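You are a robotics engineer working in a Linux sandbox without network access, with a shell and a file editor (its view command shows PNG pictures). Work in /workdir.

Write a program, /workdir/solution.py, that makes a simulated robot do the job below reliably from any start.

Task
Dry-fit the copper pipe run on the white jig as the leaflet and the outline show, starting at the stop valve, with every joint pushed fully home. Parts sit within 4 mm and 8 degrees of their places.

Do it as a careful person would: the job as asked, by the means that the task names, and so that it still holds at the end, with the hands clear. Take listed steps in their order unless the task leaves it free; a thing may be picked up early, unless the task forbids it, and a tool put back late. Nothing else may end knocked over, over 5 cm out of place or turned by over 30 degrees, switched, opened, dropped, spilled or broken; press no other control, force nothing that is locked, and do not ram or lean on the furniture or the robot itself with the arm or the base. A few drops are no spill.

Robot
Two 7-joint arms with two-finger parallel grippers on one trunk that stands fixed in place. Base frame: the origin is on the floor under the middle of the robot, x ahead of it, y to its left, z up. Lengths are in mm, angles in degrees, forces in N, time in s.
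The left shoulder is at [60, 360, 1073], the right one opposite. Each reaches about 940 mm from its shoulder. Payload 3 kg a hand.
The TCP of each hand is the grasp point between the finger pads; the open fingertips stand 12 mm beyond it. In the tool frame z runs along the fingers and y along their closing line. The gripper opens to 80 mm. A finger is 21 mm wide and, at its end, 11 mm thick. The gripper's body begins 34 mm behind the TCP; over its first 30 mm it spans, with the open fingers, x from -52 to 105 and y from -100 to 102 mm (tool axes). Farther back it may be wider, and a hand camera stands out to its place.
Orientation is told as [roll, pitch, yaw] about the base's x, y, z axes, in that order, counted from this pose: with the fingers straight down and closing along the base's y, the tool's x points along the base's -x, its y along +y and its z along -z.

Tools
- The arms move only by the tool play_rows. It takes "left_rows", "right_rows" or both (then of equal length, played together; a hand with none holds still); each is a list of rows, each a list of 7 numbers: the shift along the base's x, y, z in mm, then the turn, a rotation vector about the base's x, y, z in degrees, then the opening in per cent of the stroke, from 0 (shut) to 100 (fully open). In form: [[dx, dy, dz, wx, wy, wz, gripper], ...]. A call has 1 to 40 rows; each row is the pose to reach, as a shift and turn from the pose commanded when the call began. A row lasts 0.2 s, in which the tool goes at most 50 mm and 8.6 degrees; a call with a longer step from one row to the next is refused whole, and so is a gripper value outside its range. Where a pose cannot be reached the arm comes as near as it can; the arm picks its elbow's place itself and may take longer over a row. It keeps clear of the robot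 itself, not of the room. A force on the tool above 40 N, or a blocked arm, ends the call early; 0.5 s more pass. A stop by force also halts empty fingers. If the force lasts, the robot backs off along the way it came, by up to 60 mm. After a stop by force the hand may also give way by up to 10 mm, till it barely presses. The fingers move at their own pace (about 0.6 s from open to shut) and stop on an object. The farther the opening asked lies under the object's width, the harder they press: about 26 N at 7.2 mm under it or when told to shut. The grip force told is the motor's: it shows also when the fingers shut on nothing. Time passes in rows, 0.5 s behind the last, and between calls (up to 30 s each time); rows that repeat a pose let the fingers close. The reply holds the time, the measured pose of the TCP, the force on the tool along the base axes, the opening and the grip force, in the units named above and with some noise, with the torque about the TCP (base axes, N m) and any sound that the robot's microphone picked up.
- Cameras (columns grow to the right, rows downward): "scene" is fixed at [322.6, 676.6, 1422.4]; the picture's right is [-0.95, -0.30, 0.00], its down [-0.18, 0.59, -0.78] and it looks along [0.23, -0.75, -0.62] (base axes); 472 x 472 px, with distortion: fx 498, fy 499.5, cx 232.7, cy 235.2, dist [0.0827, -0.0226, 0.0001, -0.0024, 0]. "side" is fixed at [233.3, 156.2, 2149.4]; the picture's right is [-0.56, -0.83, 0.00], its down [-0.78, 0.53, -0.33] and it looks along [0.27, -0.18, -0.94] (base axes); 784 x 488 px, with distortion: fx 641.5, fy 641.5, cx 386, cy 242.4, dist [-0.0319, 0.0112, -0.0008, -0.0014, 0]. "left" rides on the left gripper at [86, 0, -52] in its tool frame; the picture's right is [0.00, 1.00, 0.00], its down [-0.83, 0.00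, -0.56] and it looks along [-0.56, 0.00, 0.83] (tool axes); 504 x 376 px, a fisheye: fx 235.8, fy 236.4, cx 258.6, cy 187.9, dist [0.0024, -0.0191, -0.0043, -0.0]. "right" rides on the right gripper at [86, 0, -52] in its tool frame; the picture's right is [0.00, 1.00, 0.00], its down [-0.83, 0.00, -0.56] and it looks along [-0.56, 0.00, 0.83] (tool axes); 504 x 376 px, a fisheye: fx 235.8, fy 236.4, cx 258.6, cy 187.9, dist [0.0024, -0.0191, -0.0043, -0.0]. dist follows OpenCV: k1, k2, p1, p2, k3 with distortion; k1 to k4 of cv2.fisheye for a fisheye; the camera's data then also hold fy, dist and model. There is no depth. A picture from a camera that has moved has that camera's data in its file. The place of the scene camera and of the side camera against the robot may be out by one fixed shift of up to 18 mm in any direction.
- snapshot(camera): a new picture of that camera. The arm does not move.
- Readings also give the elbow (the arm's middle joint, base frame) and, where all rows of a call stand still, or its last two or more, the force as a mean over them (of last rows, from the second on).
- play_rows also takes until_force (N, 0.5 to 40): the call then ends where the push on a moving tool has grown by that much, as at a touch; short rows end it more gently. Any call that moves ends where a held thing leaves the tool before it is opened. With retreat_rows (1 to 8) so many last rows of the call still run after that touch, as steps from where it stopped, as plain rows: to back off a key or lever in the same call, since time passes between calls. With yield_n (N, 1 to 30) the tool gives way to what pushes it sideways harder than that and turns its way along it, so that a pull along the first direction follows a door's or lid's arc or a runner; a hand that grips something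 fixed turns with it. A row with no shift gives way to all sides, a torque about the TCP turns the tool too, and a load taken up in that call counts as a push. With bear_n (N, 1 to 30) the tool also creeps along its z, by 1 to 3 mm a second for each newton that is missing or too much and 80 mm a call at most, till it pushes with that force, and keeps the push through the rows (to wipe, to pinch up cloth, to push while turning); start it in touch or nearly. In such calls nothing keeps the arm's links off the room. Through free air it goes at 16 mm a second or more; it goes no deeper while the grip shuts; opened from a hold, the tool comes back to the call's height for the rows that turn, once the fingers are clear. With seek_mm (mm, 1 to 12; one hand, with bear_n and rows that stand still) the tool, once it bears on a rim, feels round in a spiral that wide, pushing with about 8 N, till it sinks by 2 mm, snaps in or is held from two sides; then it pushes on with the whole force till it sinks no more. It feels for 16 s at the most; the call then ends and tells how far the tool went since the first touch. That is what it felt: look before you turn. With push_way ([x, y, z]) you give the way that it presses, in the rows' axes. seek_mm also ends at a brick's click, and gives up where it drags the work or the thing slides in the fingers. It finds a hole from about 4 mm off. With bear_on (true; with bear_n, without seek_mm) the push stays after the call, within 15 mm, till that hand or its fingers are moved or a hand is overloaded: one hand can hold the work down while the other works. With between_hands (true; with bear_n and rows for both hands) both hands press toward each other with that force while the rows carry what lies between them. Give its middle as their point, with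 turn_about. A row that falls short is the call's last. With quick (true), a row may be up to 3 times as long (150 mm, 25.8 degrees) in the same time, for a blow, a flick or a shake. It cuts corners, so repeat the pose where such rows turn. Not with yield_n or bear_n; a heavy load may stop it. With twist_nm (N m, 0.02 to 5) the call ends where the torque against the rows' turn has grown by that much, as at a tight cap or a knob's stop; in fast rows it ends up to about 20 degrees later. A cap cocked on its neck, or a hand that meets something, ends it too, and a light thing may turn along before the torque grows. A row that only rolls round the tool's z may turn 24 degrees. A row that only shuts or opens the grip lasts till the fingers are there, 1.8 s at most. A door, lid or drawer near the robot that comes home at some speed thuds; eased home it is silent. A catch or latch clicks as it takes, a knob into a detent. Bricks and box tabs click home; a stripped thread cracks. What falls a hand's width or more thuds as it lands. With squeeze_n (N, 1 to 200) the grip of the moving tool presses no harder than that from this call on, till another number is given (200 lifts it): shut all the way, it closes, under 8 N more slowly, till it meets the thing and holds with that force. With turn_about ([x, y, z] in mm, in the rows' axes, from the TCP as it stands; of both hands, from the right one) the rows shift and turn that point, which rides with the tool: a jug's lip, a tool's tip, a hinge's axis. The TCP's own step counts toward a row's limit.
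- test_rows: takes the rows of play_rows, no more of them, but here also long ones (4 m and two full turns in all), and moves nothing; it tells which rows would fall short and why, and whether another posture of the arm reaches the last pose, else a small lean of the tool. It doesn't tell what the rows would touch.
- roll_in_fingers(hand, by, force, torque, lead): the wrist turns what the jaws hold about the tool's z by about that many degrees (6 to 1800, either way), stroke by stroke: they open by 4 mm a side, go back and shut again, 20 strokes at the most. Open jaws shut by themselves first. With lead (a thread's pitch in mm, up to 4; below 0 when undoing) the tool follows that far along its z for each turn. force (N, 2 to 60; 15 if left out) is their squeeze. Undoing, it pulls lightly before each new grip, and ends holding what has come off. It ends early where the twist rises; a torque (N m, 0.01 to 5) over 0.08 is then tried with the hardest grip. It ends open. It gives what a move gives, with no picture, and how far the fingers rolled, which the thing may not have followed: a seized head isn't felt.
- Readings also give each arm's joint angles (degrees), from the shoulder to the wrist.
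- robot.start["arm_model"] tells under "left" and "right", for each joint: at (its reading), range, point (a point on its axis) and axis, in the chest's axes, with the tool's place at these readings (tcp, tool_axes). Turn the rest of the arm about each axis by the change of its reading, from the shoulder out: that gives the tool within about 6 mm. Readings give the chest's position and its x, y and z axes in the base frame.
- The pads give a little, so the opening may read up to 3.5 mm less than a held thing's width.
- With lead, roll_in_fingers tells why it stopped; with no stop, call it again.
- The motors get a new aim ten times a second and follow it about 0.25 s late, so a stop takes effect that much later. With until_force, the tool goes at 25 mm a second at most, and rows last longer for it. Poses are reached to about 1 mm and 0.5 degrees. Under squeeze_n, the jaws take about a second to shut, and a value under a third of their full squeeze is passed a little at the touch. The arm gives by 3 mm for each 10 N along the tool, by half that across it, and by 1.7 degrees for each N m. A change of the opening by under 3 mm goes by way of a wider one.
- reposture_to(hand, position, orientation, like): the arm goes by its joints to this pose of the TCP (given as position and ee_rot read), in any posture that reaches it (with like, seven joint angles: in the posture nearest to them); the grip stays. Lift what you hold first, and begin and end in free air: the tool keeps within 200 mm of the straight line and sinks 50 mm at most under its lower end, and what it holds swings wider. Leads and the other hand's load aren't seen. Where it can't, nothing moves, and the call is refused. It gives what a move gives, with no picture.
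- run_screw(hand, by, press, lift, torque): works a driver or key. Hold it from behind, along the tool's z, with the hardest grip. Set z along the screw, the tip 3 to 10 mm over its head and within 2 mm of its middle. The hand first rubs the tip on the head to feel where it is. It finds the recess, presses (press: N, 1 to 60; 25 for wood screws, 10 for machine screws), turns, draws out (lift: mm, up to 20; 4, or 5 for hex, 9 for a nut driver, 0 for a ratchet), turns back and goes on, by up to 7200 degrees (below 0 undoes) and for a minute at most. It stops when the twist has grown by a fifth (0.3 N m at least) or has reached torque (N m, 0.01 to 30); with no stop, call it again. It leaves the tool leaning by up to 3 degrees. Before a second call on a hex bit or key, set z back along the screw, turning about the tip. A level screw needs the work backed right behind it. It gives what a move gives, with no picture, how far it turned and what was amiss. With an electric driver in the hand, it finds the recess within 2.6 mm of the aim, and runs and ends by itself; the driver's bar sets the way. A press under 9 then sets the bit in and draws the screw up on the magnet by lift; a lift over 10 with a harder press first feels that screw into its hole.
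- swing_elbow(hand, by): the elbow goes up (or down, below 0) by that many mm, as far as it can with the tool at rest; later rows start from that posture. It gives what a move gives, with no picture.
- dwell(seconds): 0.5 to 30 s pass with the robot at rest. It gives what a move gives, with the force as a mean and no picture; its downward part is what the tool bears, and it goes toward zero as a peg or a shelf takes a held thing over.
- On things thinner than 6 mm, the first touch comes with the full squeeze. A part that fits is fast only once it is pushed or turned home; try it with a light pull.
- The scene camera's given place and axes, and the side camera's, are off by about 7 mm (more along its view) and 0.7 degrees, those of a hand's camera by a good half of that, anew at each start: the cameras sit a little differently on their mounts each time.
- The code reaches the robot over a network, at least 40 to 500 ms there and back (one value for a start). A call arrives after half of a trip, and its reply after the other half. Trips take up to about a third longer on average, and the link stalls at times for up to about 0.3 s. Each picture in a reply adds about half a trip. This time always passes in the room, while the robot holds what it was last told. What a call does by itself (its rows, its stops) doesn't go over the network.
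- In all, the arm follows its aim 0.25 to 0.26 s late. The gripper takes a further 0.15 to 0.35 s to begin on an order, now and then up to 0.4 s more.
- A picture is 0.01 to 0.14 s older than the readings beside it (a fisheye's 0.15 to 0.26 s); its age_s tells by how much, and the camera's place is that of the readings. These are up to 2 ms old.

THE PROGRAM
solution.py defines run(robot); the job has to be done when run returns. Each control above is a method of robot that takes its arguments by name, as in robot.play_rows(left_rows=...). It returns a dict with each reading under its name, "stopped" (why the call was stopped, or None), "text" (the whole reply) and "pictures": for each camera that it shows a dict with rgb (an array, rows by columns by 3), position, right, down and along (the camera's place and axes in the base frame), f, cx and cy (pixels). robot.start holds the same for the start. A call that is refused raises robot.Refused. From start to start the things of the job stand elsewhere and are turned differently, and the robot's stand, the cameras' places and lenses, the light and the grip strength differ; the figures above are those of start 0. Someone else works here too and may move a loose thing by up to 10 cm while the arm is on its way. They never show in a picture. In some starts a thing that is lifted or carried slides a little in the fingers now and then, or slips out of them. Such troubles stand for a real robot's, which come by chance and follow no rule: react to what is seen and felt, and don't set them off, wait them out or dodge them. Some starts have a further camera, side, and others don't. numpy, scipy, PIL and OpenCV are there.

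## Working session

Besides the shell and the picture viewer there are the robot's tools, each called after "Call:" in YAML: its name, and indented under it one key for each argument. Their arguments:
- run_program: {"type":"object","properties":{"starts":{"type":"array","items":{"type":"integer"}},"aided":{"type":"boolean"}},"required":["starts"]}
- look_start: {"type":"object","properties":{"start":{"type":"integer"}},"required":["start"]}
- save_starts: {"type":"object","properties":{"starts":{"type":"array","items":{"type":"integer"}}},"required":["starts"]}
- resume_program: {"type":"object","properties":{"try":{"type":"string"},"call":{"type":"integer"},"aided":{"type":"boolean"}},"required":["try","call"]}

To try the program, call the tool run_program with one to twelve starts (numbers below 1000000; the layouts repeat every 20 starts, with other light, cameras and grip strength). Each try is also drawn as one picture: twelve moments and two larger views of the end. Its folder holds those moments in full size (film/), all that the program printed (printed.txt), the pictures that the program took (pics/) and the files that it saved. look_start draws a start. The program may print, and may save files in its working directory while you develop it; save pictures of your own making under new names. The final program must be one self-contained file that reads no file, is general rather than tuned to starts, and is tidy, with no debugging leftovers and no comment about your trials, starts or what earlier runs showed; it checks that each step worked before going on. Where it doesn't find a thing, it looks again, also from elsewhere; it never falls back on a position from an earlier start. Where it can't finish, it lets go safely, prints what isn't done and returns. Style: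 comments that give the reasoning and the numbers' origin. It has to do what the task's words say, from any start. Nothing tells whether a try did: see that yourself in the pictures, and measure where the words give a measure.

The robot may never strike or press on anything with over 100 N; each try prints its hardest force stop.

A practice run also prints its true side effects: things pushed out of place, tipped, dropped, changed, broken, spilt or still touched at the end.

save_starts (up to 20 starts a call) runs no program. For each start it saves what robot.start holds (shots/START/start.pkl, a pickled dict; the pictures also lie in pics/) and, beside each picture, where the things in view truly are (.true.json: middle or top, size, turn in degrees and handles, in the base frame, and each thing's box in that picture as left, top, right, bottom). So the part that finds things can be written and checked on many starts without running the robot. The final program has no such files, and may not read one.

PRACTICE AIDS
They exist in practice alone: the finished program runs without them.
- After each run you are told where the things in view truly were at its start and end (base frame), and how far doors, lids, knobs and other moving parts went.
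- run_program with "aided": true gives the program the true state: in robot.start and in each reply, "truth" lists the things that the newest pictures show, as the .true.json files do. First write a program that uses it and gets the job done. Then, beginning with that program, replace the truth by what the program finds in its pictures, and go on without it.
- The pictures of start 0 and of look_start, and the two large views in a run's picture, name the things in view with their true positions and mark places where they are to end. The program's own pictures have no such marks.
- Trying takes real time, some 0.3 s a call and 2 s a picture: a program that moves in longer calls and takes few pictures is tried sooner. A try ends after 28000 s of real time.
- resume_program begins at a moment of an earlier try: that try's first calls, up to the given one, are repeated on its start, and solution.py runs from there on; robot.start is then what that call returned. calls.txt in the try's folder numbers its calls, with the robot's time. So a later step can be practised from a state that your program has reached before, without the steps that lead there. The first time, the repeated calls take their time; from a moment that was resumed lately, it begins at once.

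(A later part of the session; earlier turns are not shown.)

Call:
run_program:
  starts: [13,4,10,12]
  aided: true

```text
start 13: the program ran to its end; ended at 1206 s after 713 calls; force stops 0; side effects: none; picture: runs/036_start13/film.png
truly, at the start (base frame, mm): medium copper pipe middle [628.0, -456.0, 765.0], turned -92.0 degrees; beaded copper tee middle [520.0, -335.0, 769.0], turned -92.0 degrees; medium copper pipe middle [632.0, -306.0, 765.0], turned -92.0 degrees; beaded copper tee middle [428.0, -351.0, 769.0], turned 24.0 degrees; short copper pipe middle [623.0, -606.0, 765.0], turned -92.0 degrees; beaded copper elbow middle [517.0, -434.0, 769.0], turned -92.0 degrees; long copper pipe middle [625.0, -556.0, 765.0], turned -92.0 degrees; copper stop end middle [513.0, -518.0, 769.0], turned -92.0 degrees; short copper pipe middle [631.0, -356.0, 765.0], turned -92.0 degrees; beaded copper elbow middle [429.0, -434.0, 770.0], turned 91.0 degrees; long copper pipe middle [629.0, -406.0, 765.0], turned -92.0 degrees; copper stop end middle [512.0, -584.0, 769.0], turned -92.0 degrees; short copper pipe middle [626.0, -506.0, 765.0], turned -92.0 degrees; brass tap adaptor middle [439.0, -516.0, 768.0], turned -92.0 degrees; thread cap middle [431.0, -582.0, 767.0], turned -92.0 degrees; copper kit board middle [540.0, -453.0, 750.0], turned -92.0 degrees
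truly, at the end (base frame, mm): medium copper pipe middle [562.0, 72.0, 766.0], turned 0.0 degrees; beaded copper tee middle [553.0, 11.0, 767.0], turned 90.0 degrees; medium copper pipe middle [599.0, -273.0, 751.0], turned -90.0 degrees; beaded copper tee middle [428.0, -351.0, 769.0], turned 24.0 degrees; short copper pipe middle [623.0, -606.0, 765.0], turned -92.0 degrees; beaded copper elbow middle [517.0, -434.0, 769.0], turned -92.0 degrees; long copper pipe middle [625.0, -556.0, 765.0], turned -92.0 degrees; copper stop end middle [513.0, -518.0, 769.0], turned -92.0 degrees; short copper pipe middle [631.0, -356.0, 765.0], turned -92.0 degrees; beaded copper elbow middle [430.0, -436.0, 770.0], turned 89.0 degrees; long copper pipe middle [629.0, -406.0, 765.0], turned -92.0 degrees; copper stop end middle [511.0, -584.0, 769.0], turned -92.0 degrees; short copper pipe middle [626.0, -506.0, 765.0], turned -92.0 degrees; brass tap adaptor middle [439.0, -516.0, 768.0], turned -92.0 degrees; thread cap middle [431.0, -582.0, 767.0], turned -92.0 degrees
Step 4: the right arm didn't get there: stopped in row 9 (right hand): the held thing left the tool; the commanded pose is now the measured one.
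Step 4: the fingers met something beside the medium pipe.
Step 4: the fingers met something beside the medium pipe.
Step 4: the fingers met something beside the medium pipe.
Step 4: the fingers met something beside the medium pipe.
Step 4: the fingers met something beside the medium pipe.
Step 4: the fingers met something beside the medium pipe.
Step 4: the fingers met something beside the medium pipe.
Step 4: the fingers met something beside the medium pipe.
Step 4: the fingers met something beside the medium pipe.
Stopped: the fingers met something beside the medium pipe.
Not done: step 4 (medium pipe), 5 (tee), 6 (short pipe), 7 (elbow), 8 (long pipe), 9 (stop end), 10 (short pipe), 11 (elbow), 12 (long pipe), 13 (stop end), 14 (short pipe), 15 (adaptor), 16 (thread cap)

start 4: the program ran to its end; ended at 2350 s after 1484 calls; force stops 0; side effects: none; picture: runs/036_start4/film.png
truly, at the start (base frame, mm): medium copper pipe middle [602.0, -353.0, 765.0], turned -93.0 degrees; beaded copper tee middle [497.0, -231.0, 769.0], turned -93.0 degrees; medium copper pipe middle [609.0, -203.0, 765.0], turned -93.0 degrees; beaded copper tee middle [414.0, -227.0, 769.0], turned -93.0 degrees; short copper pipe middle [596.0, -503.0, 765.0], turned -93.0 degrees; beaded copper elbow middle [492.0, -330.0, 769.0], turned -93.0 degrees; long copper pipe middle [598.0, -453.0, 765.0], turned -93.0 degrees; copper stop end middle [487.0, -414.0, 769.0], turned -93.0 degrees; short copper pipe middle [607.0, -253.0, 765.0], turned -93.0 degrees; beaded copper elbow middle [409.0, -326.0, 769.0], turned -93.0 degrees; long copper pipe middle [604.0, -303.0, 765.0], turned -93.0 degrees; copper stop end middle [484.0, -480.0, 769.0], turned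 -93.0 degrees; short copper pipe middle [600.0, -403.0, 765.0], turned -93.0 degrees; brass tap adaptor middle [413.0, -411.0, 768.0], turned -93.0 degrees; thread cap middle [404.0, -477.0, 767.0], turned -93.0 degrees; copper kit board middle [514.0, -349.0, 750.0], turned -93.0 degrees
truly, at the end (base frame, mm): medium copper pipe middle [513.0, 50.0, 766.0], turned -1.0 degrees; beaded copper tee middle [521.0, -12.0, 767.0], turned -91.0 degrees; medium copper pipe middle [513.0, 172.0, 766.0], turned 1.0 degrees; beaded copper tee middle [504.0, 111.0, 767.0], turned 91.0 degrees; short copper pipe middle [462.0, -115.0, 767.0], turned -90.0 degrees; beaded copper elbow middle [605.0, -2.0, 767.0], turned 91.0 degrees; long copper pipe middle [614.0, 60.0, 766.0], turned -1.0 degrees; copper stop end middle [391.0, 111.0, 766.0], turned 90.0 degrees; short copper pipe middle [512.0, -63.0, 766.0], turned -179.0 degrees; beaded copper elbow middle [503.0, -105.0, 767.0], turned 92.0 degrees; long copper pipe middle [442.0, 111.0, 766.0], turned 90.0 degrees; copper stop end middle [615.0, 111.0, 766.0], turned -1.0 degrees; short copper pipe middle [563.0, -12.0, 766.0], turned -90.0 degrees; brass tap adaptor middle [422.0, -116.0, 766.0], turned 91.0 degrees; thread cap middle [406.0, -116.0, 766.0], turned -87.0 degrees
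Step 5: the tee isn't where it was.
The run is fitted and checked.

start 10: the program ran to its end; ended at 2867 s after 1824 calls; force stops 0; side effects: none; picture: runs/036_start10/film.png
truly, at the start (base frame, mm): medium copper pipe middle [582.0, -426.0, 765.0], turned -90.0 degrees; beaded copper tee middle [485.0, -304.0, 769.0], turned -108.0 degrees; medium copper pipe middle [582.0, -276.0, 765.0], turned -90.0 degrees; beaded copper tee middle [388.0, -309.0, 769.0], turned -90.0 degrees; short copper pipe middle [583.0, -576.0, 765.0], turned -90.0 degrees; beaded copper elbow middle [471.0, -408.0, 769.0], turned -90.0 degrees; long copper pipe middle [583.0, -526.0, 765.0], turned -90.0 degrees; copper stop end middle [470.0, -493.0, 769.0], turned -90.0 degrees; short copper pipe middle [582.0, -326.0, 765.0], turned -90.0 degrees; beaded copper elbow middle [388.0, -408.0, 769.0], turned -90.0 degrees; long copper pipe middle [582.0, -376.0, 765.0], turned -90.0 degrees; copper stop end middle [470.0, -559.0, 769.0], turned -90.0 degrees; short copper pipe middle [582.0, -476.0, 765.0], turned -90.0 degrees; brass tap adaptor middle [396.0, -493.0, 768.0], turned -90.0 degrees; thread cap middle [390.0, -559.0, 767.0], turned -90.0 degrees; copper kit board middle [494.0, -426.0, 750.0], turned -90.0 degrees
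truly, at the end (base frame, mm): medium copper pipe middle [512.0, 0.0, 767.0], turned -2.0 degrees; beaded copper tee middle [519.0, -62.0, 767.0], turned -91.0 degrees; medium copper pipe middle [512.0, 122.0, 766.0], turned 1.0 degrees; beaded copper tee middle [504.0, 61.0, 767.0], turned 90.0 degrees; short copper pipe middle [462.0, -165.0, 767.0], turned 91.0 degrees; beaded copper elbow middle [603.0, -53.0, 767.0], turned 91.0 degrees; long copper pipe middle [613.0, 10.0, 766.0], turned -1.0 degrees; copper stop end middle [391.0, 61.0, 766.0], turned 90.0 degrees; short copper pipe middle [511.0, -113.0, 766.0], turned -178.0 degrees; beaded copper elbow middle [503.0, -155.0, 767.0], turned 92.0 degrees; long copper pipe middle [442.0, 61.0, 766.0], turned 90.0 degrees; copper stop end middle [614.0, 61.0, 766.0], turned -2.0 degrees; short copper pipe middle [561.0, -62.0, 766.0], turned -91.0 degrees; brass tap adaptor middle [422.0, -165.0, 766.0], turned 90.0 degrees; thread cap middle [406.0, -165.0, 765.0], turned -90.0 degrees
Step 8: the right arm didn't get there: stopped in row 3 (right hand): the held thing left the tool; the commanded pose is now the measured one.
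The elbow has slid by 4 mm in the fingers.
The long pipe has slid by 7 mm in the fingers.
Step 12: as it sits in the fingers, the long pipe can't be brought home.
The run is fitted and checked.

start 12: the program ran to its end; ended at 3075 s after 1799 calls; force stops 0; side effects: none; picture: runs/036_start12/film.png
truly, at the start (base frame, mm): medium copper pipe middle [685.0, -309.0, 765.0], turned -82.0 degrees; beaded copper tee middle [558.0, -208.0, 769.0], turned -82.0 degrees; medium copper pipe middle [662.0, -160.0, 765.0], turned -82.0 degrees; beaded copper tee middle [475.0, -221.0, 769.0], turned -82.0 degrees; short copper pipe middle [707.0, -457.0, 765.0], turned -82.0 degrees; beaded copper elbow middle [572.0, -307.0, 769.0], turned -82.0 degrees; long copper pipe middle [699.0, -408.0, 765.0], turned -82.0 degrees; copper stop end middle [583.0, -391.0, 769.0], turned -82.0 degrees; short copper pipe middle [670.0, -210.0, 765.0], turned -82.0 degrees; beaded copper elbow middle [490.0, -319.0, 769.0], turned -82.0 degrees; long copper pipe middle [677.0, -259.0, 765.0], turned -82.0 degrees; copper stop end middle [593.0, -456.0, 769.0], turned -82.0 degrees; short copper pipe middle [692.0, -358.0, 765.0], turned -82.0 degrees; brass tap adaptor middle [510.0, -402.0, 768.0], turned -82.0 degrees; thread cap middle [513.0, -468.0, 767.0], turned -82.0 degrees; copper kit board middle [597.0, -322.0, 750.0], turned -82.0 degrees
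truly, at the end (base frame, mm): medium copper pipe middle [612.0, 100.0, 766.0], turned 177.0 degrees; beaded copper tee middle [604.0, 161.0, 767.0], turned 90.0 degrees; medium copper pipe middle [612.0, 222.0, 766.0], turned 1.0 degrees; beaded copper tee middle [620.0, 38.0, 767.0], turned -90.0 degrees; short copper pipe middle [561.0, -65.0, 767.0], turned 90.0 degrees; beaded copper elbow middle [603.0, -55.0, 767.0], turned 92.0 degrees; long copper pipe middle [714.0, 110.0, 766.0], turned 178.0 degrees; copper stop end middle [492.0, 161.0, 766.0], turned 90.0 degrees; short copper pipe middle [611.0, -13.0, 766.0], turned -178.0 degrees; beaded copper elbow middle [703.0, 47.0, 767.0], turned 90.0 degrees; long copper pipe middle [542.0, 161.0, 766.0], turned 90.0 degrees; copper stop end middle [715.0, 160.0, 766.0], turned -2.0 degrees; short copper pipe middle [662.0, 38.0, 766.0], turned -90.0 degrees; brass tap adaptor middle [521.0, -65.0, 766.0], turned 90.0 degrees; thread cap middle [506.0, -65.0, 765.0], turned -1.0 degrees
Step 4: the right arm didn't get there: stopped in row 11 (right hand): the held thing left the tool; the commanded pose is now the measured one.
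The elbow has slid by 3 mm in the fingers.
Step 16: the right arm didn't get there: stopped in row 18 (right hand): the held thing left the tool; the commanded pose is now the measured one.
The run is fitted and checked.
```

```bash
cd /workdir; cut -c1-230 runs/036_start13/trace.txt | sed -n 20,90p; for k in 4 10 12; do echo == $k; grep -A1 "pressed\|PRESS" runs/036_start$k/trace.txt | grep -v '^--' | cut -c1-170; tail -12 runs/036_start$k/trace.txt | cut -c1-150; done
```

```text
351s insert [1] 2
   seen 2 0.62 gap 0.02 [0.4 -0.0 -0.0 -0.0 0.0 0.0] # 24 true [0.7 -0.2 0.2] 1.00
   measured 0.75 0.75
377s measure [1] tee [510.6 -334.5 767.8 0.5 -1.0 -91.7] 0.75 # 31 true [0.1 -0.2 1.1] -92.00 0
377s plan [0] 3 0 right [-0.0 29.0 3.4 0.0 -0.0 90.0] at [539.6 -335.3 771.5 -1.0 -0.5 -1.6]
   pick # 32 0.86 [0.1 0.2 -0.0 -0.0 0.0 -0.3]
394s grip [0] 28.50
   hold 0.82 2.79 [-2.0 0.6 -0.5 -0.9 0.5 0.6] # 33 true [-0.6 0.6 -1.1] 1
   fair 0.81
   tight [-1.9 0.6 -0.5 -0.6 0.4 0.6]
   blocked [3.8 -0.1 0.5] [0.0 -0.2]
   seen 2 0.84 gap -0.33 [0.1 0.3 0.0 0.0 -0.0 0.8] # 38 true [0.7 -0.2 0.2] 1.00
   hold 0.77 1.46 [0.1 -0.0 1.1 0.0 2.2 0.1] # 41 true [1.8 -0.5 -0.2] 0
   fair 0.77
   tight [0.2 -0.0 0.2 -0.1 0.3 0.0]
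     stop [1.9 1.1 0.6] [0.2 2.1 0.0]
     stop [18.6 0.5 0.4] [0.6 1.3 -4.8]
   in [18.9 1.1 0.2]
475s insert [2] 3
   seen 3 0.78 gap -0.50 [0.5 0.5 -0.0 -0.0 -0.1 -0.4] # 46 true [0.8 0.1 1.2] 0.00
498s take_stock [5] 13 v 37 long(625,-556,-2) shor(623,-606,178) tee(427,-355,24) shor(626,-506,-2) stop(513,-519,178) long(629,-406,-1) thre(431,-582,176) elbo(440,-443,102) stop(509,-583,-6) medi(634,-306,-1) adap(440,-516,177)
   measured 0.80 0.80
537s measure [1] medium pipe [631.6 -306.2 764.8 -0.0 0.1 -1.6] 0.64 # 59 true [0.4 0.2 0.2] -92.00 90
537s plan [3] 4 0 right [-39.0 0.0 3.4 0.0 -0.0 0.0] at [592.6 -305.1 768.3 -0.0 0.1 -1.6]
   pick # 60 0.99 [-0.4 0.1 -0.0 -0.0 0.0 -0.0]
558s grip [0] 20.40
563s PRINT Step 4: the right arm didn't get there: stopped in row 9 (right hand): the held thing left the tool; the commanded pose is now the measured one.
568s take_stock [1] 14 v 41 long(625,-556,-2) shor(623,-606,178) tee(427,-355,24) shor(626,-506,-2) stop(513,-519,178) long(629,-406,-1) thre(431,-582,176) elbo(440,-443,102) stop(509,-583,-6) adap(440,-516,177) shor(633,-363,178)
   seen 3 0.81 gap -0.15 [0.9 0.1 -0.0 -0.0 -0.1 -0.1] # 61 true [0.8 0.1 1.2] 0.00
   measured 0.80 0.78
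592s measure [1] medium pipe [597.9 -272.9 750.7 0.0 0.0 -0.2] 0.68 # 75 true [1.1 -0.1 0.3] -90.00 90
592s plan [9] 4 0 right [-39.0 0.0 8.0 0.0 -0.0 0.0] at [558.9 -274.3 758.5 11.5 0.0 -0.2]
   pick # 76 0.92 [0.7 -0.5 -0.0 -0.0 0.0 -0.6]
616s PRINT Step 4: the fingers met something beside the medium pipe.
625s take_stock [2] 15 v 46 long(625,-556,-2) shor(623,-606,178) tee(427,-355,24) shor(626,-506,-2) stop(513,-519,178) thre(431,-582,176) elbo(440,-443,102) stop(509,-583,-6) adap(440,-516,177) long(629,-406,-1) elbo(508,-426,-91)
   seen 3 0.74 gap 0.01 [0.6 -0.0 -0.0 -0.1 -0.0 -0.0] # 77 true [0.8 0.1 1.2] 0.00
   measured 0.83 0.86
651s measure [2] medium pipe [598.2 -272.7 750.5 0.0 0.0 -0.4] 0.66 # 91 true [0.8 -0.3 0.5] -90.00 90
651s plan [9] 4 0 right [39.0 -0.0 8.0 0.0 -0.0 180.0] at [637.2 -274.6 758.4 -11.5 -0.0 179.6]
   pick # 92 0.89 [-1.3 -0.6 0.0 0.0 -0.0 -0.6]
689s PRINT Step 4: the fingers met something beside the medium pipe.
700s take_stock [2] 15 v 51 long(625,-556,-2) shor(623,-606,178) tee(427,-355,24) shor(626,-506,-2) stop(513,-519,178) thre(431,-582,176) elbo(440,-443,102) stop(509,-583,-6) adap(440,-516,177) elbo(508,-426,-91) long(629,-406,-1)
   seen 3 0.81 gap -0.37 [0.2 0.4 -0.0 0.0 -0.1 -0.3] # 93 true [0.8 0.1 1.2] 0.00
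   measured 0.82 0.86
739s measure [2] medium pipe [597.9 -272.9 750.7 0.0 0.0 -0.4] 0.65 # 107 true [1.1 -0.1 0.3] -90.00 90
739s plan [9] 4 0 right [39.0 0.0 8.0 0.0 -0.0 0.0] at [636.9 -274.8 758.5 11.5 0.0 -0.4] relay [510.6 -102.2 770.3 0.0 -0.0 0.0]
   pick # 108 0.88 [0.7 -0.6 -0.0 -0.0 0.0 -0.3]
762s PRINT Step 4: the fingers met something beside the medium pipe.
770s take_stock [2] 15 v 56 long(625,-556,-2) shor(623,-606,178) tee(427,-355,24) shor(626,-506,-2) stop(513,-519,178) thre(431,-582,176) elbo(440,-443,102) stop(509,-583,-6) adap(440,-516,177) elbo(508,-426,-91) long(629,-406,-1)
   seen 3 0.79 gap -0.07 [0.8 0.1 -0.0 -0.0 -0.1 -0.1] # 109 true [0.8 0.1 1.2] 0.00
   measured 0.80 0.79
797s measure [1] medium pipe [598.0 -272.9 750.7 0.0 0.0 -0.3] 0.65 # 123 true [1.0 -0.1 0.3] -90.00 90
797s plan [9] 4 0 right [-39.0 -0.0 8.0 0.0 -0.0 180.0] at [559.0 -274.3 758.6 -11.5 -0.0 179.7] relay [510.6 -102.2 770.3 0.0 -0.0 -0.0]
   pick # 124 0.86 [-0.2 -0.5 -0.0 -0.0 -0.0 0.0]
835s PRINT Step 4: the fingers met something beside the medium pipe.
846s take_stock [2] 15 v 61 long(625,-556,-2) shor(623,-606,178) tee(427,-355,24) shor(626,-506,-2) stop(513,-519,178) thre(431,-582,176) elbo(440,-443,102) stop(509,-583,-6) adap(440,-516,177) elbo(508,-426,-91) long(629,-406,-1)
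   seen 3 0.76 gap -0.25 [0.4 0.2 -0.0 -0.0 -0.1 -0.2] # 125 true [0.8 0.1 1.2] 0.00
   measured 0.88 0.90
885s measure [2] medium pipe [598.0 -272.8 750.7 0.0 0.0 -0.4] 0.71 # 139 true [1.0 -0.2 0.3] -90.00 90
885s plan [9] 4 0 right [39.0 0.0 8.0 0.0 -0.0 0.0] at [637.0 -274.7 758.5 11.5 0.0 -0.4] relay [510.6 -102.2 770.3 0.0 -0.0 0.0]
   pick # 140 0.89 [0.2 -0.3 -0.0 -0.0 0.0 0.1]
907s PRINT Step 4: the fingers met something beside the medium pipe.
916s take_stock [2] 15 v 66 long(625,-556,-2) shor(623,-606,178) tee(427,-355,24) shor(626,-506,-2) stop(513,-519,178) thre(431,-582,176) elbo(440,-443,102) stop(509,-583,-6) adap(440,-516,177) elbo(508,-426,-91) long(629,-406,-1)
   seen 3 0.75 gap -0.12 [0.7 0.1 -0.0 -0.1 -0.1 0.1] # 141 true [0.8 0.1 1.2] 0.00
   measured 0.84 0.86
942s measure [1] medium pipe [598.0 -272.9 750.6 0.0 0.0 -0.4] 0.68 # 155 true [1.0 -0.1 0.4] -90.00 90
942s plan [9] 4 0 right [-39.0 -0.0 8.0 0.0 -0.0 180.0] at [559.0 -274.3 758.5 -11.5 -0.0 179.6] relay [510.6 -102.2 770.3 0.0 -0.0 -0.0]
   pick # 156 0.84 [-0.1 -0.4 -0.0 0.0 -0.0 0.1]
980s PRINT Step 4: the fingers met something beside the medium pipe.
991s take_stock [2] 15 v 71 long(625,-556,-2) shor(623,-606,178) tee(427,-355,24) shor(626,-506,-2) stop(513,-519,178) thre(431,-582,176) elbo(440,-443,102) stop(509,-583,-6) adap(440,-516,177) elbo(508,-426,-91) long(629,-406,-1)
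   seen 3 0.76 gap -0.38 [0.2 0.4 -0.0 -0.0 -0.0 -0.0] # 157 true [0.8 0.1 1.2] 0.00
== 4
   pressed 5 0 0.58 -0.44 right [489.2 -11.4 771.4 0.0 -0.0 180.0]
       now 3:(1.2,0.0) 5:(-0.2,-0.4) 7:(0.2,-1.1) 9:(1.1,0.0) 11:(-0.4,-0.7)
   pressed 11 90 0.62 -0.88 right [604.8 -34.5 771.4 0.0 -0.0 90.0]
       now 3:(1.2,0.0) 5:(-0.2,-0.4) 7:(0.2,-1.1) 9:(1.1,0.0) 11:(0.6,0.3)
   pressed 11 90 0.42 -1.05 right [604.8 -34.5 771.4 0.0 -0.0 90.0]
       now 3:(1.2,0.0) 5:(-0.2,-0.4) 7:(0.2,-1.1) 9:(1.1,0.0) 11:(-0.4,0.3) 13:(-0.6,0.5)
   pressed 7 90 1.24 -4.54 right [502.1 -137.0 771.4 0.0 -0.0 90.0]
       now 3:(1.2,0.0) 5:(0.8,0.6) 7:(0.2,0.9) 9:(0.1,0.0) 11:(0.6,0.3) 13:(-0.6,0.5)
   pressed 7 180 0.04 -0.23 right [535.1 -104.1 771.4 0.0 -0.0 -0.0]
       now 3:(1.2,0.0) 5:(0.8,0.6) 7:(0.2,-0.1) 9:(0.1,0.0) 11:(0.6,0.3) 13:(-0.6,0.5)
   pressed 7 90 0.44 -4.97 left [502.1 -137.0 771.4 0.0 -0.0 -90.0]
       now 3:(0.2,0.0) 5:(0.8,0.6) 7:(1.2,0.9) 9:(0.1,0.0) 11:(0.6,0.3) 13:(-0.6,0.5) 15:(1.1,-1.8) 16:(2.6,-1.8)
   pressed 13 -90 3.47 -6.98 left [614.9 133.6 771.4 0.0 -0.0 -90.0]
       now 3:(0.2,0.0) 5:(0.8,0.6) 7:(1.2,0.9) 9:(0.1,0.0) 11:(0.6,-2.7) 13:(0.4,-2.5) 15:(1.1,-1.8) 16:(2.6,-1.8)
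   pressed 11 90 0.22 -0.61 left [604.8 -34.5 771.4 0.0 -0.0 -90.0]
       now 3:(0.2,0.0) 5:(0.8,0.6) 7:(1.2,0.9) 9:(0.1,0.0) 11:(0.6,0.3) 13:(0.4,0.5) 15:(1.1,-1.8) 16:(2.6,-1.8)
   pressed 9 0 0.17 -4.31 left [367.7 111.3 771.3 -0.0 10.0 -0.0]
       now 3:(1.2,0.0) 5:(0.8,-0.4) 7:(1.2,-0.1) 9:(1.1,0.0) 11:(0.6,0.3) 13:(0.4,0.5) 15:(1.1,-1.8) 16:(2.6,-1.8)
   pressed 16 0 2.26 -4.69 left [385.0 -114.0 771.4 0.0 -0.0 -0.0]
       now 3:(1.2,0.0) 5:(-0.2,-0.4) 7:(2.2,-0.1) 9:(1.1,0.0) 11:(0.6,0.3) 13:(0.4,0.5) 15:(2.1,-1.8) 16:(2.6,-1.8)
   pressed 7 180 -0.46 -0.50 left [535.1 -104.1 771.4 0.0 -0.0 -0.0]
       now 3:(1.2,0.0) 5:(-0.2,-0.4) 7:(0.2,-0.1) 9:(1.1,0.0) 11:(0.6,0.3) 13:(0.4,0.5) 15:(1.1,-1.8) 16:(1.6,-1.8)
   pressed 11 180 0.82 -0.76 left [637.8 -1.6 771.4 0.0 -0.0 -0.0]
       now 3:(1.2,0.0) 5:(-0.2,-0.4) 7:(0.2,-0.1) 9:(1.1,0.0) 11:(-0.4,0.3) 13:(0.4,0.5) 15:(1.1,-1.8) 16:(1.6,-1.8)
   pressed 11 180 0.82 -0.76 left [637.8 -1.6 771.4 0.0 -0.0 -0.0]
       now 3:(1.2,0.0) 5:(-0.2,-0.4) 7:(0.2,-0.1) 9:(1.1,0.0) 11:(-0.4,0.3) 13:(0.4,0.5) 15:(1.1,-1.8) 16:(1.6,-1.8)
   seen 3 0.66 gap -0.06 [1.1 0.1 -0.0 0.1 -0.0 0.2] # 381 true [0.9 -0.2 0.6] 1.00
   seen 5 0.80 gap -0.52 [0.1 0.8 -0.1 0.0 0.0 0.3] # 385 true [-0.5 -0.5 0.6] 89.00
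   seen 7 0.83 gap -0.56 [0.4 0.6 -0.1 -0.0 -0.0 1.7] # 389 true [0.1 -0.2 0.6] 2.00
   seen 9 0.86 gap -0.50 [1.9 0.7 -0.0 0.0 -0.1 1.1] # 393 true [0.8 -0.2 -0.4] 0.00
   seen 11 0.77 gap -0.94 [-0.6 0.9 -0.0 0.0 0.0 1.8] # 397 true [-0.6 0.3 0.6] 1.00
   seen 13 0.91 gap -1.24 [0.2 0.3 -0.0 -0.1 -0.0 0.2] # 401 true [0.1 0.4 -0.4] 89.00
   seen 15 0.81 gap 0.51 [0.2 -1.2 -0.0 0.0 -0.0 -0.6] # 405 true [1.0 -2.0 -0.4] 1.00
   seen 16 1.00 gap -1.94 [1.7 -1.3 0.0 -0.0 -0.1 1.0] # 409 true [1.5 -2.0 -0.4] 3.00
2337s finish [9]
2350s PRINT The run is fitted and checked.
== 10
   pressed 5 0 -0.37 -0.80 right [489.4 -61.7 770.5 0.0 0.0 0.1]
       now 3:(1.2,0.0) 5:(-1.2,-0.4) 7:(0.2,-1.1) 9:(1.1,1.0) 11:(-0.4,-0.7)
   pressed 11 90 0.22 -0.07 right [605.0 -84.6 780.0 0.0 0.0 0.1]
       now 3:(1.2,0.0) 5:(-1.2,-0.4) 7:(0.2,-1.1) 9:(1.1,1.0) 11:(-0.4,1.3)
   PRESS FAILED 5 0 0 2 the fingers don't get behind the tee
   pressed 11 90 0.42 -0.27 right [605.0 -84.6 780.0 0.0 0.0 0.1]
       now 3:(1.2,-1.0) 5:(-1.2,-0.4) 7:(0.2,-1.1) 9:(1.1,1.0) 11:(-0.4,1.3)
   pressed 11 90 -0.28 -2.24 right [604.3 -84.6 770.5 -8.0 -0.0 90.1]
       now 3:(1.2,0.0) 5:(-1.2,0.6) 7:(0.2,-1.1) 9:(1.1,1.0) 11:(-0.4,0.3) 13:(0.4,0.5)
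   pressed 7 90 2.11 -5.66 right [503.2 -187.3 770.5 8.0 -0.0 90.1]
       now 3:(0.2,0.0) 5:(0.8,0.6) 7:(0.2,0.9) 9:(1.1,1.0) 11:(0.6,0.3) 13:(0.4,0.5)
   pressed 7 180 -0.04 -0.21 right [535.5 -154.3 770.5 0.0 0.0 0.1]
       now 3:(0.2,0.0) 5:(0.8,0.6) 7:(-0.8,0.9) 9:(1.1,1.0) 11:(0.6,0.3) 13:(0.4,0.5)
   pressed 7 90 1.11 -6.05 left [502.5 -187.3 770.5 0.0 -0.0 -89.9]
       now 3:(0.2,0.0) 5:(0.8,0.6) 7:(1.2,0.9) 9:(0.1,0.0) 11:(0.6,0.3) 13:(0.4,0.5) 15:(1.1,-0.8) 16:(1.6,-0.8)
   pressed 13 -90 3.29 -4.83 left [614.8 83.5 780.0 0.0 0.0 0.1]
       now 3:(0.2,0.0) 5:(0.8,0.6) 7:(1.2,0.9) 9:(0.1,0.0) 11:(0.6,-2.7) 13:(0.4,-2.5) 15:(1.1,-0.8) 16:(1.6,-0.8)
   pressed 11 90 -0.28 -0.36 left [605.0 -84.6 780.0 0.0 0.0 0.1]
       now 3:(0.2,0.0) 5:(-0.2,0.6) 7:(1.2,0.9) 9:(0.1,0.0) 11:(0.6,0.3) 13:(0.4,0.5) 15:(1.1,-0.8) 16:(1.6,-0.8)
   pressed 9 0 1.43 -4.65 left [367.2 60.1 770.5 8.0 -0.0 0.1]
       now 3:(1.2,0.0) 5:(0.8,0.6) 7:(1.2,-0.1) 9:(1.1,0.0) 11:(0.6,0.3) 13:(0.4,0.5) 15:(1.1,-0.8) 16:(1.6,-0.8)
   pressed 16 0 1.93 -5.08 left [385.4 -164.4 770.5 0.0 0.0 0.1]
       now 3:(1.2,0.0) 5:(-0.2,0.6) 7:(2.2,-0.1) 9:(1.1,0.0) 11:(0.6,0.3) 13:(0.4,0.5) 15:(2.1,-0.8) 16:(2.6,-0.8)
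   pressed 7 180 -0.34 -0.45 left [535.5 -154.3 770.5 0.0 0.0 0.1]
       now 3:(1.2,0.0) 5:(-0.2,0.6) 7:(0.2,-0.1) 9:(1.1,0.0) 11:(0.6,0.3) 13:(0.4,0.5) 15:(1.1,-0.8) 16:(1.6,-0.8)
   pressed 11 180 0.75 -3.19 left [637.5 -51.6 770.5 -0.0 -10.0 0.1]
       now 3:(1.2,0.0) 5:(-2.2,-0.4) 7:(0.2,-0.1) 9:(1.1,0.0) 11:(-2.4,-0.7) 13:(-0.6,0.5) 15:(1.1,-0.8) 16:(1.6,-0.8)
   pressed 11 180 0.75 -3.19 left [637.5 -51.6 770.5 -0.0 -10.0 0.1]
       now 3:(1.2,0.0) 5:(-2.2,-0.4) 7:(0.2,-0.1) 9:(1.1,0.0) 11:(-2.4,-0.7) 13:(-0.6,0.5) 15:(1.1,-0.8) 16:(1.6,-0.8)
   seen 3 0.75 gap -0.29 [1.2 0.3 -0.1 0.0 0.0 0.4] # 442 true [1.0 0.1 1.5] 0.00
   seen 5 0.84 gap -0.04 [-2.2 0.1 -0.0 0.0 0.0 -0.3] # 446 true [-2.6 -0.3 1.5] 89.00
   seen 7 0.82 gap -0.17 [0.8 0.1 -0.0 0.0 -0.0 1.0] # 450 true [-0.2 0.1 1.5] 2.00
   seen 9 0.67 gap -0.69 [1.7 -0.1 -0.0 -0.0 -0.0 -0.8] # 454 true [0.8 0.2 0.5] 0.00
   seen 11 0.77 gap -0.53 [-1.9 -0.1 -0.0 -0.0 0.0 1.5] # 458 true [-2.7 -0.6 1.5] 1.00
   seen 13 0.89 gap 0.08 [-0.7 0.4 -0.0 -0.0 0.0 0.0] # 462 true [-0.9 0.5 0.5] 88.00
   seen 15 0.73 gap 0.99 [-0.2 -0.5 -0.0 -0.0 -0.0 -1.7] # 466 true [0.6 -0.6 0.5] 0.00
   seen 16 1.00 gap -0.69 [1.8 -1.1 0.0 -0.0 -0.1 0.4] # 470 true [1.1 -0.6 -0.5] 0.00
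2854s finish [9]
2867s PRINT The run is fitted and checked.
== 12
   pressed 5 0 0.16 -1.00 right [589.1 38.3 771.0 0.0 0.0 -180.0]
       now 3:(1.2,0.0) 5:(-0.2,-0.4) 7:(0.2,-1.1) 9:(1.1,1.0) 11:(-0.4,-0.7)
   pressed 11 90 -0.47 -0.52 right [704.7 15.4 771.0 0.0 -0.0 90.0]
       now 3:(1.2,0.0) 5:(-0.2,-0.4) 7:(0.2,-1.1) 9:(1.1,1.0) 11:(-0.4,0.3)
   pressed 11 90 -0.17 -0.60 left [704.7 15.4 771.0 0.0 -0.0 -90.0]
       now 3:(1.2,0.0) 5:(-0.2,0.6) 7:(0.2,-1.1) 9:(1.1,1.0) 11:(0.6,0.3) 13:(0.4,-0.5)
   pressed 7 90 2.57 -4.95 left [602.2 -87.3 771.0 0.0 -0.0 -90.0]
       now 3:(1.2,0.0) 5:(0.8,0.6) 7:(1.2,0.9) 9:(1.1,1.0) 11:(0.6,-0.7) 13:(0.4,-0.5)
   pressed 7 180 -0.03 -0.39 left [635.2 -54.3 771.0 0.0 0.0 -180.0]
       now 3:(1.2,0.0) 5:(0.8,0.6) 7:(0.2,0.9) 9:(1.1,1.0) 11:(0.6,-0.7) 13:(0.4,-0.5)
   pressed 7 90 0.37 -5.28 right [602.2 -87.3 771.0 0.0 -0.0 90.0]
       now 3:(0.2,0.0) 5:(-0.2,0.6) 7:(2.2,0.9) 9:(1.1,0.0) 11:(0.6,-0.7) 13:(0.4,-0.5) 15:(2.1,-0.8) 16:(2.6,-0.8)
   pressed 13 -90 2.37 -4.89 left [714.7 183.5 771.0 0.0 -0.0 -90.0]
       now 3:(0.2,0.0) 5:(-0.2,0.6) 7:(2.2,0.9) 9:(1.1,0.0) 11:(0.6,-2.7) 13:(0.4,-2.5) 15:(2.1,-0.8) 16:(2.6,-0.8)
   pressed 11 90 0.03 -0.47 left [704.7 15.4 771.0 0.0 -0.0 -90.0]
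       now 3:(0.2,0.0) 5:(-0.2,0.6) 7:(2.2,0.9) 9:(1.1,0.0) 11:(0.6,0.3) 13:(0.4,-0.5) 15:(2.1,-0.8) 16:(2.6,-0.8)
   pressed 9 0 2.21 -4.29 left [467.0 160.2 770.9 8.0 -0.0 0.0]
       now 3:(1.2,0.0) 5:(-0.2,0.6) 7:(2.2,-0.1) 9:(2.1,0.0) 11:(0.6,0.3) 13:(0.4,-0.5) 15:(2.1,-0.8) 16:(2.6,-0.8)
   pressed 16 0 2.52 -6.74 left [485.1 -64.3 771.0 0.0 0.0 0.0]
       now 3:(1.2,0.0) 5:(-0.2,0.6) 7:(2.2,-0.1) 9:(2.1,0.0) 11:(0.6,0.3) 13:(0.4,-0.5) 15:(2.1,-0.8) 16:(2.6,-0.8)
   pressed 7 180 -0.13 -0.56 left [635.2 -54.3 771.0 0.0 0.0 0.0]
       now 3:(1.2,0.0) 5:(-0.2,0.6) 7:(0.2,-0.1) 9:(2.1,0.0) 11:(0.6,0.3) 13:(0.4,-0.5) 15:(0.1,-0.8) 16:(1.6,-0.8)
   pressed 11 180 1.93 -0.76 left [737.7 48.4 771.0 0.0 0.0 0.0]
       now 3:(1.2,0.0) 5:(-1.2,-0.4) 7:(0.2,-0.1) 9:(2.1,0.0) 11:(-2.4,-0.7) 13:(0.4,-0.5) 15:(0.1,-0.8) 16:(1.6,-0.8)
   pressed 11 180 1.93 -0.76 left [737.7 48.4 771.0 0.0 0.0 0.0]
       now 3:(1.2,0.0) 5:(-1.2,-0.4) 7:(0.2,-0.1) 9:(2.1,0.0) 11:(-2.4,-0.7) 13:(0.4,-0.5) 15:(0.1,-0.8) 16:(1.6,-0.8)
   seen 3 0.69 gap -0.03 [1.6 0.0 -0.0 -0.0 0.0 0.4] # 494 true [1.2 0.1 1.0] 0.00
   seen 5 0.85 gap -0.53 [-1.9 0.5 -0.1 0.1 0.1 -0.4] # 498 true [-1.4 -0.3 1.0] 0.00
   seen 7 0.71 gap 0.10 [0.5 -0.3 -0.0 0.0 0.0 1.1] # 502 true [0.1 0.0 1.0] 2.00
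   seen 9 0.68 gap -0.79 [2.3 -0.4 -0.0 -0.0 -0.0 0.3] # 506 true [2.0 0.1 0.0] 0.00
   seen 11 0.85 gap -0.86 [-1.8 -0.6 -0.0 0.0 0.0 -0.1] # 510 true [-2.5 -0.6 1.0] 0.00
   seen 13 0.90 gap -0.56 [0.9 -0.3 -0.0 -0.0 -0.0 1.7] # 514 true [0.3 -0.5 0.0] 88.00
   seen 15 0.88 gap 0.01 [0.6 -0.4 -0.0 -0.0 -0.0 -2.2] # 518 true [-0.1 -0.7 0.0] 0.00
   seen 16 1.00 gap -2.08 [1.5 -0.7 0.0 0.0 -0.1 0.6] # 522 true [1.4 -0.7 -1.0] 89.00
3061s finish [8]
3075s PRINT The run is fitted and checked.
```

View /workdir/runs/036_start13/film.png

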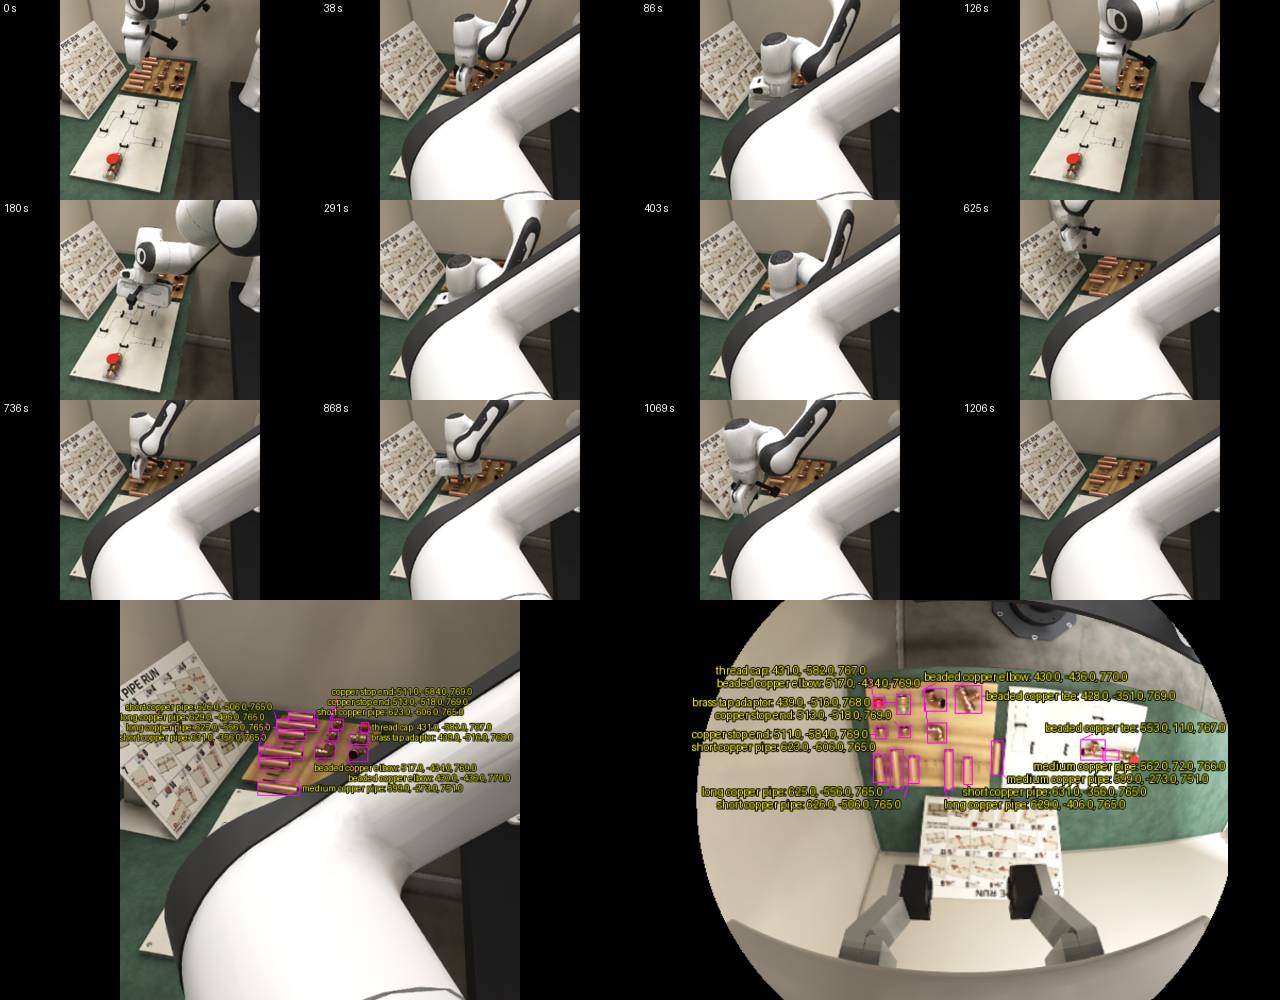

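```bash
cd /workdir; grep -h "survey_table" runs/0[23]*/trace.txt | cut -c1-220; ls runs/036_start13/pics | tail -30 | head -20; cat src/d_jig.py | sed -n 95,181p
```

```text
160s survey_table [10] [-0.0 -686.0 -12.0] [-0.0, 1.0, 0.0] [189.5 0.0 -12.0] [-0.94, 0.01, 0.34] [-10.8 -485.8 2.0 0.0 0.0 1.8] [153.8 167.7]
193s survey_table [11] [0.0 -688.0 -12.0] [-0.0, 1.0, 0.0] [210.7 0.0 -12.0] [-0.94, 0.09, 0.34] [-7.0 -487.4 2.0 0.0 0.0 87.0] [167.6 153.2]
174s survey_table [9] [0.0 -684.6 -12.0] [-0.01, 1.0, 0.0] [168.3 0.0 -12.0] [-0.94, -0.04, 0.34] [-11.9 -527.9 2.0 0.0 0.0 5.6] [154.8 111.2]
150s survey_table [9] [0.0 -686.0 -12.0] [0.0, 1.0, 0.0] [194.6 0.0 -12.0] [-0.94, -0.03, 0.34] [1.8 -462.8 2.0 0.0 0.0 88.5] [167.1 153.1]
170s survey_table [9] [0.0 -686.7 -12.0] [-0.01, 1.0, 0.0] [170.4 0.0 -12.0] [-0.94, 0.01, 0.34] [-29.2 -455.7 2.0 0.0 0.0 1.4] [152.9 167.8]
291s survey_table [16] [0.0 -685.2 -12.0] [-0.01, 1.0, 0.0] [198.9 0.0 -12.0] [-0.94, 0.04, 0.34] [9.5 -505.1 2.0 0.0 0.0 88.0] [168.2 154.5]
265s survey_table [14] [0.0 -697.1 -12.0] [-0.0, 1.0, 0.0] -inf [199.7 0.0 -12.0] [-0.94, 0.03, 0.34] -372.08 [8.9 -504.1 2.0 0.0 0.0 88.5] [169.0 154.1]
222s survey_table [4] [-0.0 -696.0 -12.0] [-0.0, 1.0, 0.0] -inf [215.0 0.0 -12.0] [-0.94, 0.08, 0.34] -491.95 [-22.0 -492.0 2.0 0.0 0.0 90.0] [168.0 154.0]
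223s survey_table [4] [0.0 -696.0 -12.0] [-0.0, 1.0, 0.0] -inf [189.5 -0.0 -12.0] [-0.94, 0.01, 0.34] -333.95 [-9.9 -486.0 2.0 0.0 0.0 1.4] [153.7 168.5]
220s survey_table [5] [0.0 -698.0 -12.0] [-0.0, 1.0, 0.0] -inf [210.1 0.0 -12.0] [-0.94, 0.09, 0.34] -307.82 [-7.9 -488.4 2.0 0.0 0.0 87.1] [168.4 153.8]
239s survey_table [5] [0.0 -694.0 -12.0] [-0.0, 1.0, 0.0] -inf [170.1 -0.0 -12.0] [-0.94, -0.03, 0.34] -495.83 [-15.2 -469.9 2.0 0.0 0.0 4.8] [155.8 169.1]
210s survey_table [5] [0.0 -696.0 -12.0] [-0.0, 1.0, 0.0] -inf [169.9 0.0 -12.0] [-0.94, 0.01, 0.34] -379.82 [-29.7 -455.3 2.0 0.0 0.0 1.3] [153.6 168.0]
219s survey_table [4] [0.0 -696.0 -12.0] [-0.01, 1.0, 0.0] -inf [214.4 0.0 -12.0] [-0.94, 0.08, 0.34] -491.75 [-22.0 -492.0 2.0 0.0 0.0 90.0] [168.0 154.0]
255s survey_table [6] [0.0 -696.0 -12.0] [0.0, 1.0, 0.0] -inf [204.7 0.0 -12.0] [-0.94, -0.02, 0.34] -448.02 [-6.5 -483.3 2.0 0.0 0.0 7.5] [155.3 169.1]
255s survey_table [6] [0.0 -695.1 -12.0] [-0.0, 1.0, 0.0] -inf [198.7 0.0 -12.0] [-0.94, 0.04, 0.34] -398.14 [10.8 -504.3 2.0 0.0 0.0 88.0] [169.4 155.2]
248s survey_table [5] [-0.0 -696.0 -12.0] [0.0, 1.0, 0.0] -inf [181.8 -0.0 -12.0] [-0.94, -0.05, 0.34] -414.06 [4.7 -479.7 2.0 0.0 0.0 3.5] [153.8 167.3]
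232s survey_table [5] [0.0 -696.0 -12.0] [0.0, 1.0, 0.0] -inf [204.5 0.0 -12.0] [-0.94, -0.01, 0.34] -386.21 [-23.0 -486.0 2.0 0.0 0.0 90.0] [168.0 153.0]
219s survey_table [5] [0.0 -696.0 -12.0] [-0.0, 1.0, 0.0] -inf [173.9 0.0 -12.0] [-0.94, -0.04, 0.34] -513.81 [-18.0 -469.2 2.0 0.0 0.0 5.5] [154.5 168.9]
212s survey_table [6] [-0.0 -696.4 -12.0] [-0.01, 1.0, 0.0] -inf [169.9 0.0 -12.0] [-0.94, 0.01, 0.34] -377.78 [-29.3 -455.7 2.0 0.0 0.0 1.1] [153.6 167.9]
241s survey_table [6] [-0.0 -696.0 -12.0] [0.0, 1.0, 0.0] -inf [208.3 -0.0 -12.0] [-0.94, 0.05, 0.34] -416.02 [-19.5 -497.9 2.0 0.0 0.0 3.4] [154.3 169.3]
230s survey_table [5] [0.0 -696.5 -12.0] [-0.01, 1.0, 0.0] -inf [202.0 0.0 -12.0] [-0.94, 0.06, 0.34] -497.66 [-22.5 -495.7 2.0 0.0 0.0 88.4] [137.3 152.9]
236s survey_table [5] [0.0 -696.0 -12.0] [-0.0, 1.0, 0.0] -inf [164.9 0.0 -12.0] [-0.94, -0.07, 0.34] -511.96 [-35.2 -488.2 2.0 0.0 0.0 1.4] [156.9 168.7]
245s survey_table [5] [0.0 -696.0 -12.0] [-0.0, 1.0, 0.0] -inf [186.0 0.0 -12.0] [-0.94, -0.0, 0.34] -399.83 [-3.3 -499.0 2.0 0.0 0.0 88.5] [169.0 154.2]
244s survey_table [5] [0.0 -694.0 -12.0] [-0.0, 1.0, 0.0] -inf [169.2 -0.0 -12.0] [-0.94, -0.03, 0.34] -495.90 [-15.2 -470.3 2.0 0.0 0.0 4.8] [155.6 168.6]
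244s survey_table [7] [0.0 -694.0 -12.0] [-0.0, 1.0, 0.0] -inf [170.0 0.0 -12.0] [-0.94, -0.03, 0.34] -495.79 [-14.8 -470.0 2.0 0.0 0.0 4.8] [155.5 168.8]
204s survey_table [6] [0.0 -697.0 -12.0] [-0.01, 1.0, 0.0] -inf [162.6 0.0 -12.0] [-0.94, -0.01, 0.34] -295.86 [-15.0 -490.0 2.0 0.0 0.0 90.0] [168.0 153.0]
215s survey_table [6] [0.0 -696.0 -12.0] [-0.0, 1.0, 0.0] -inf [207.2 0.0 -12.0] [-0.94, -0.02, 0.34] -429.92 [-12.8 -484.4 2.0 0.0 0.0 8.6] [154.3 169.4]
230s survey_table [5] [0.0 -696.7 -12.0] [-0.01, 1.0, 0.0] -inf [202.1 0.0 -12.0] [-0.94, 0.06, 0.34] -497.66 [-22.4 -520.8 2.0 0.0 0.0 87.6] [113.7 152.9]
202s survey_table [5] [0.0 -696.0 -12.0] [0.0, 1.0, 0.0] -inf [195.4 0.0 -12.0] [-0.94, -0.03, 0.34] -456.16 [5.4 -461.8 2.0 0.0 0.0 87.1] [168.4 154.4]
680_right.json
680_right.png
691_right.json
691_right.png
698_right.json
698_right.png
703_right.json
703_right.png
709_right.json
709_right.png
712_right.json
712_right.png
722_right.json
722_right.png
729_right.json
729_right.png
734_right.json
734_right.png
740_right.json
740_right.png
    spread = np.r_[30, 30, 30, 5, np.tile([4, 4, 4, .5, .5, .5], 2)]
    scatter = np.diag(np.repeat([.15, .05], 3) ** 2)
    weights = [inv(np.linalg.cholesky(doubt + scatter)) for *_, doubt in shots]

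    def unpack(x):
        return jig @ level(*x[:4]), [pose(m[:3], m[3:]) for m in x[4:].reshape(2, 6)]

    def misfit(x):
        frame, mounts = unpack(x)
        errors = [inv(frame @ seen) @ reported @ mounts[k] for k, reported, seen, _ in shots]
        return np.concatenate([W @ np.r_[E[:3, 3], turn_between(np.eye(4), E)]
                               for W, E in zip(weights, errors)] + [x / spread])

    x = least_squares(misfit, np.zeros(16)).x
    return unpack(least_squares(misfit, x, loss="soft_l1", f_scale=2).x)


# ------------------------------------------------------------------ the table

# An upright or leaning face: a point on it, the normal toward the free side, and the least y it has.
Wall = namedtuple("Wall", "point normal end", defaults=(-np.inf,))
TABLE_TO_WALL = 10  # the gap at the table's end, found by touch


def straight_edge(where, position):
    """Offset and slope of the line through most of the points (where, position)."""
    slopes = np.arange(-.15, .151, .005)
    rest = position - slopes[:, None] * where
    middles = np.median(rest, 1)
    best = np.minimum(abs(rest - middles[:, None]), 6).sum(1).argmin()
    return middles[best], slopes[best]


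def table_map(view, table, materials, height=0):
    """Where the view shows those materials, at that height over the table's frame.

    Returns the mask, and the x of its rows and the y of its columns in that frame.
    """
    x, y = np.arange(-300, 401, 2), np.arange(-850, 151, 2)
    share, seen = view.plan(np.max([view.share(m) for m in materials], 0),
                            table @ pose((50, -350, height)), (350, 500), 2)
    return cv2.morphologyEx(np.uint8(seen & (share > .5)), cv2.MORPH_OPEN, np.ones((3, 3))), x, y


def find_board(view, table):
    """The kit board's pose and size, and the wall behind it."""
    felt, x, y = table_map(view, table, ["felt"])
    if felt.sum() < 1000:
        raise Trouble("the table isn't in sight")
    rows, cols = np.nonzero(felt)
    wood = table_map(view, table, ["wood", "copper"], TABLE_TO_KIT)[0]
    wood[:rows.min()] = wood[:, :cols.min()] = 0    # the floor and the wall are brownish too
    wood = cv2.morphologyEx(wood, cv2.MORPH_OPEN, np.ones((9, 9)))
    blob = max(cv2.findContours(wood, cv2.RETR_EXTERNAL, cv2.CHAIN_APPROX_NONE)[0],
               key=cv2.contourArea, default=None)
    if blob is None or cv2.contourArea(blob) < 100 * 100:
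        raise Trouble("the kit board isn't in sight")
    rim = np.float32(np.c_[x[blob[:, 0, 1]], y[blob[:, 0, 0]]])
    centre, size, angle = cv2.minAreaRect(rim)
    # The felt ends at the wall, but the board may hide that end: only rows that get as far count.
    rows = np.flatnonzero(felt.any(1))
    ends = y[felt[rows].argmax(1)]
    far = ends < rim[:, 1].min() + 12
    offset, slope = straight_edge(x[rows[far]], ends[far]) if far.sum() > 15 else (rim[:, 1].min(), 0)
    wall = Wall(carry(table, (0, offset - TABLE_TO_WALL, 0)), table[:3, :3] @ unit(np.array([-slope, 1, 0])))
    return table @ level(*centre, TABLE_TO_KIT, angle), np.array(size), wall


def find_leaflet(view, table):
    """The face of the leaflet beyond the jig, as a list of one wall, or of none."""
    paper, x, y = table_map(view, table, ["paper"])
    felt = table_map(view, table, ["felt"])[0]
    paper[x < PLATE[1][0] + 20] = 0
    foot = paper.argmax(0)
    # its foot stands on the felt, which a pale wall or a finger in the picture doesn't
    cols = np.flatnonzero((foot > 0) & (felt[foot - 5, np.arange(len(y))] > 0))
    if len(cols) < 40:
        return []
    offset, slope = straight_edge(y[cols], x[foot[cols]])
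    # It has ended where felt is seen behind the line of its foot.
    bare = y[(felt * (x[:, None] > offset + slope * y + 8)).sum(0) > 5]
    end = bare[bare < np.median(y[cols])].max(initial=y[0])
    # it stands as a tent 193 mm deep and 265 mm high, so it leans back by 20 degrees
    return [Wall(carry(table, (offset, 0, 0)), table[:3, :3] @ unit(np.array([-1, slope, .36])),
                 carry(table, (offset, end, 0))[1])]
```

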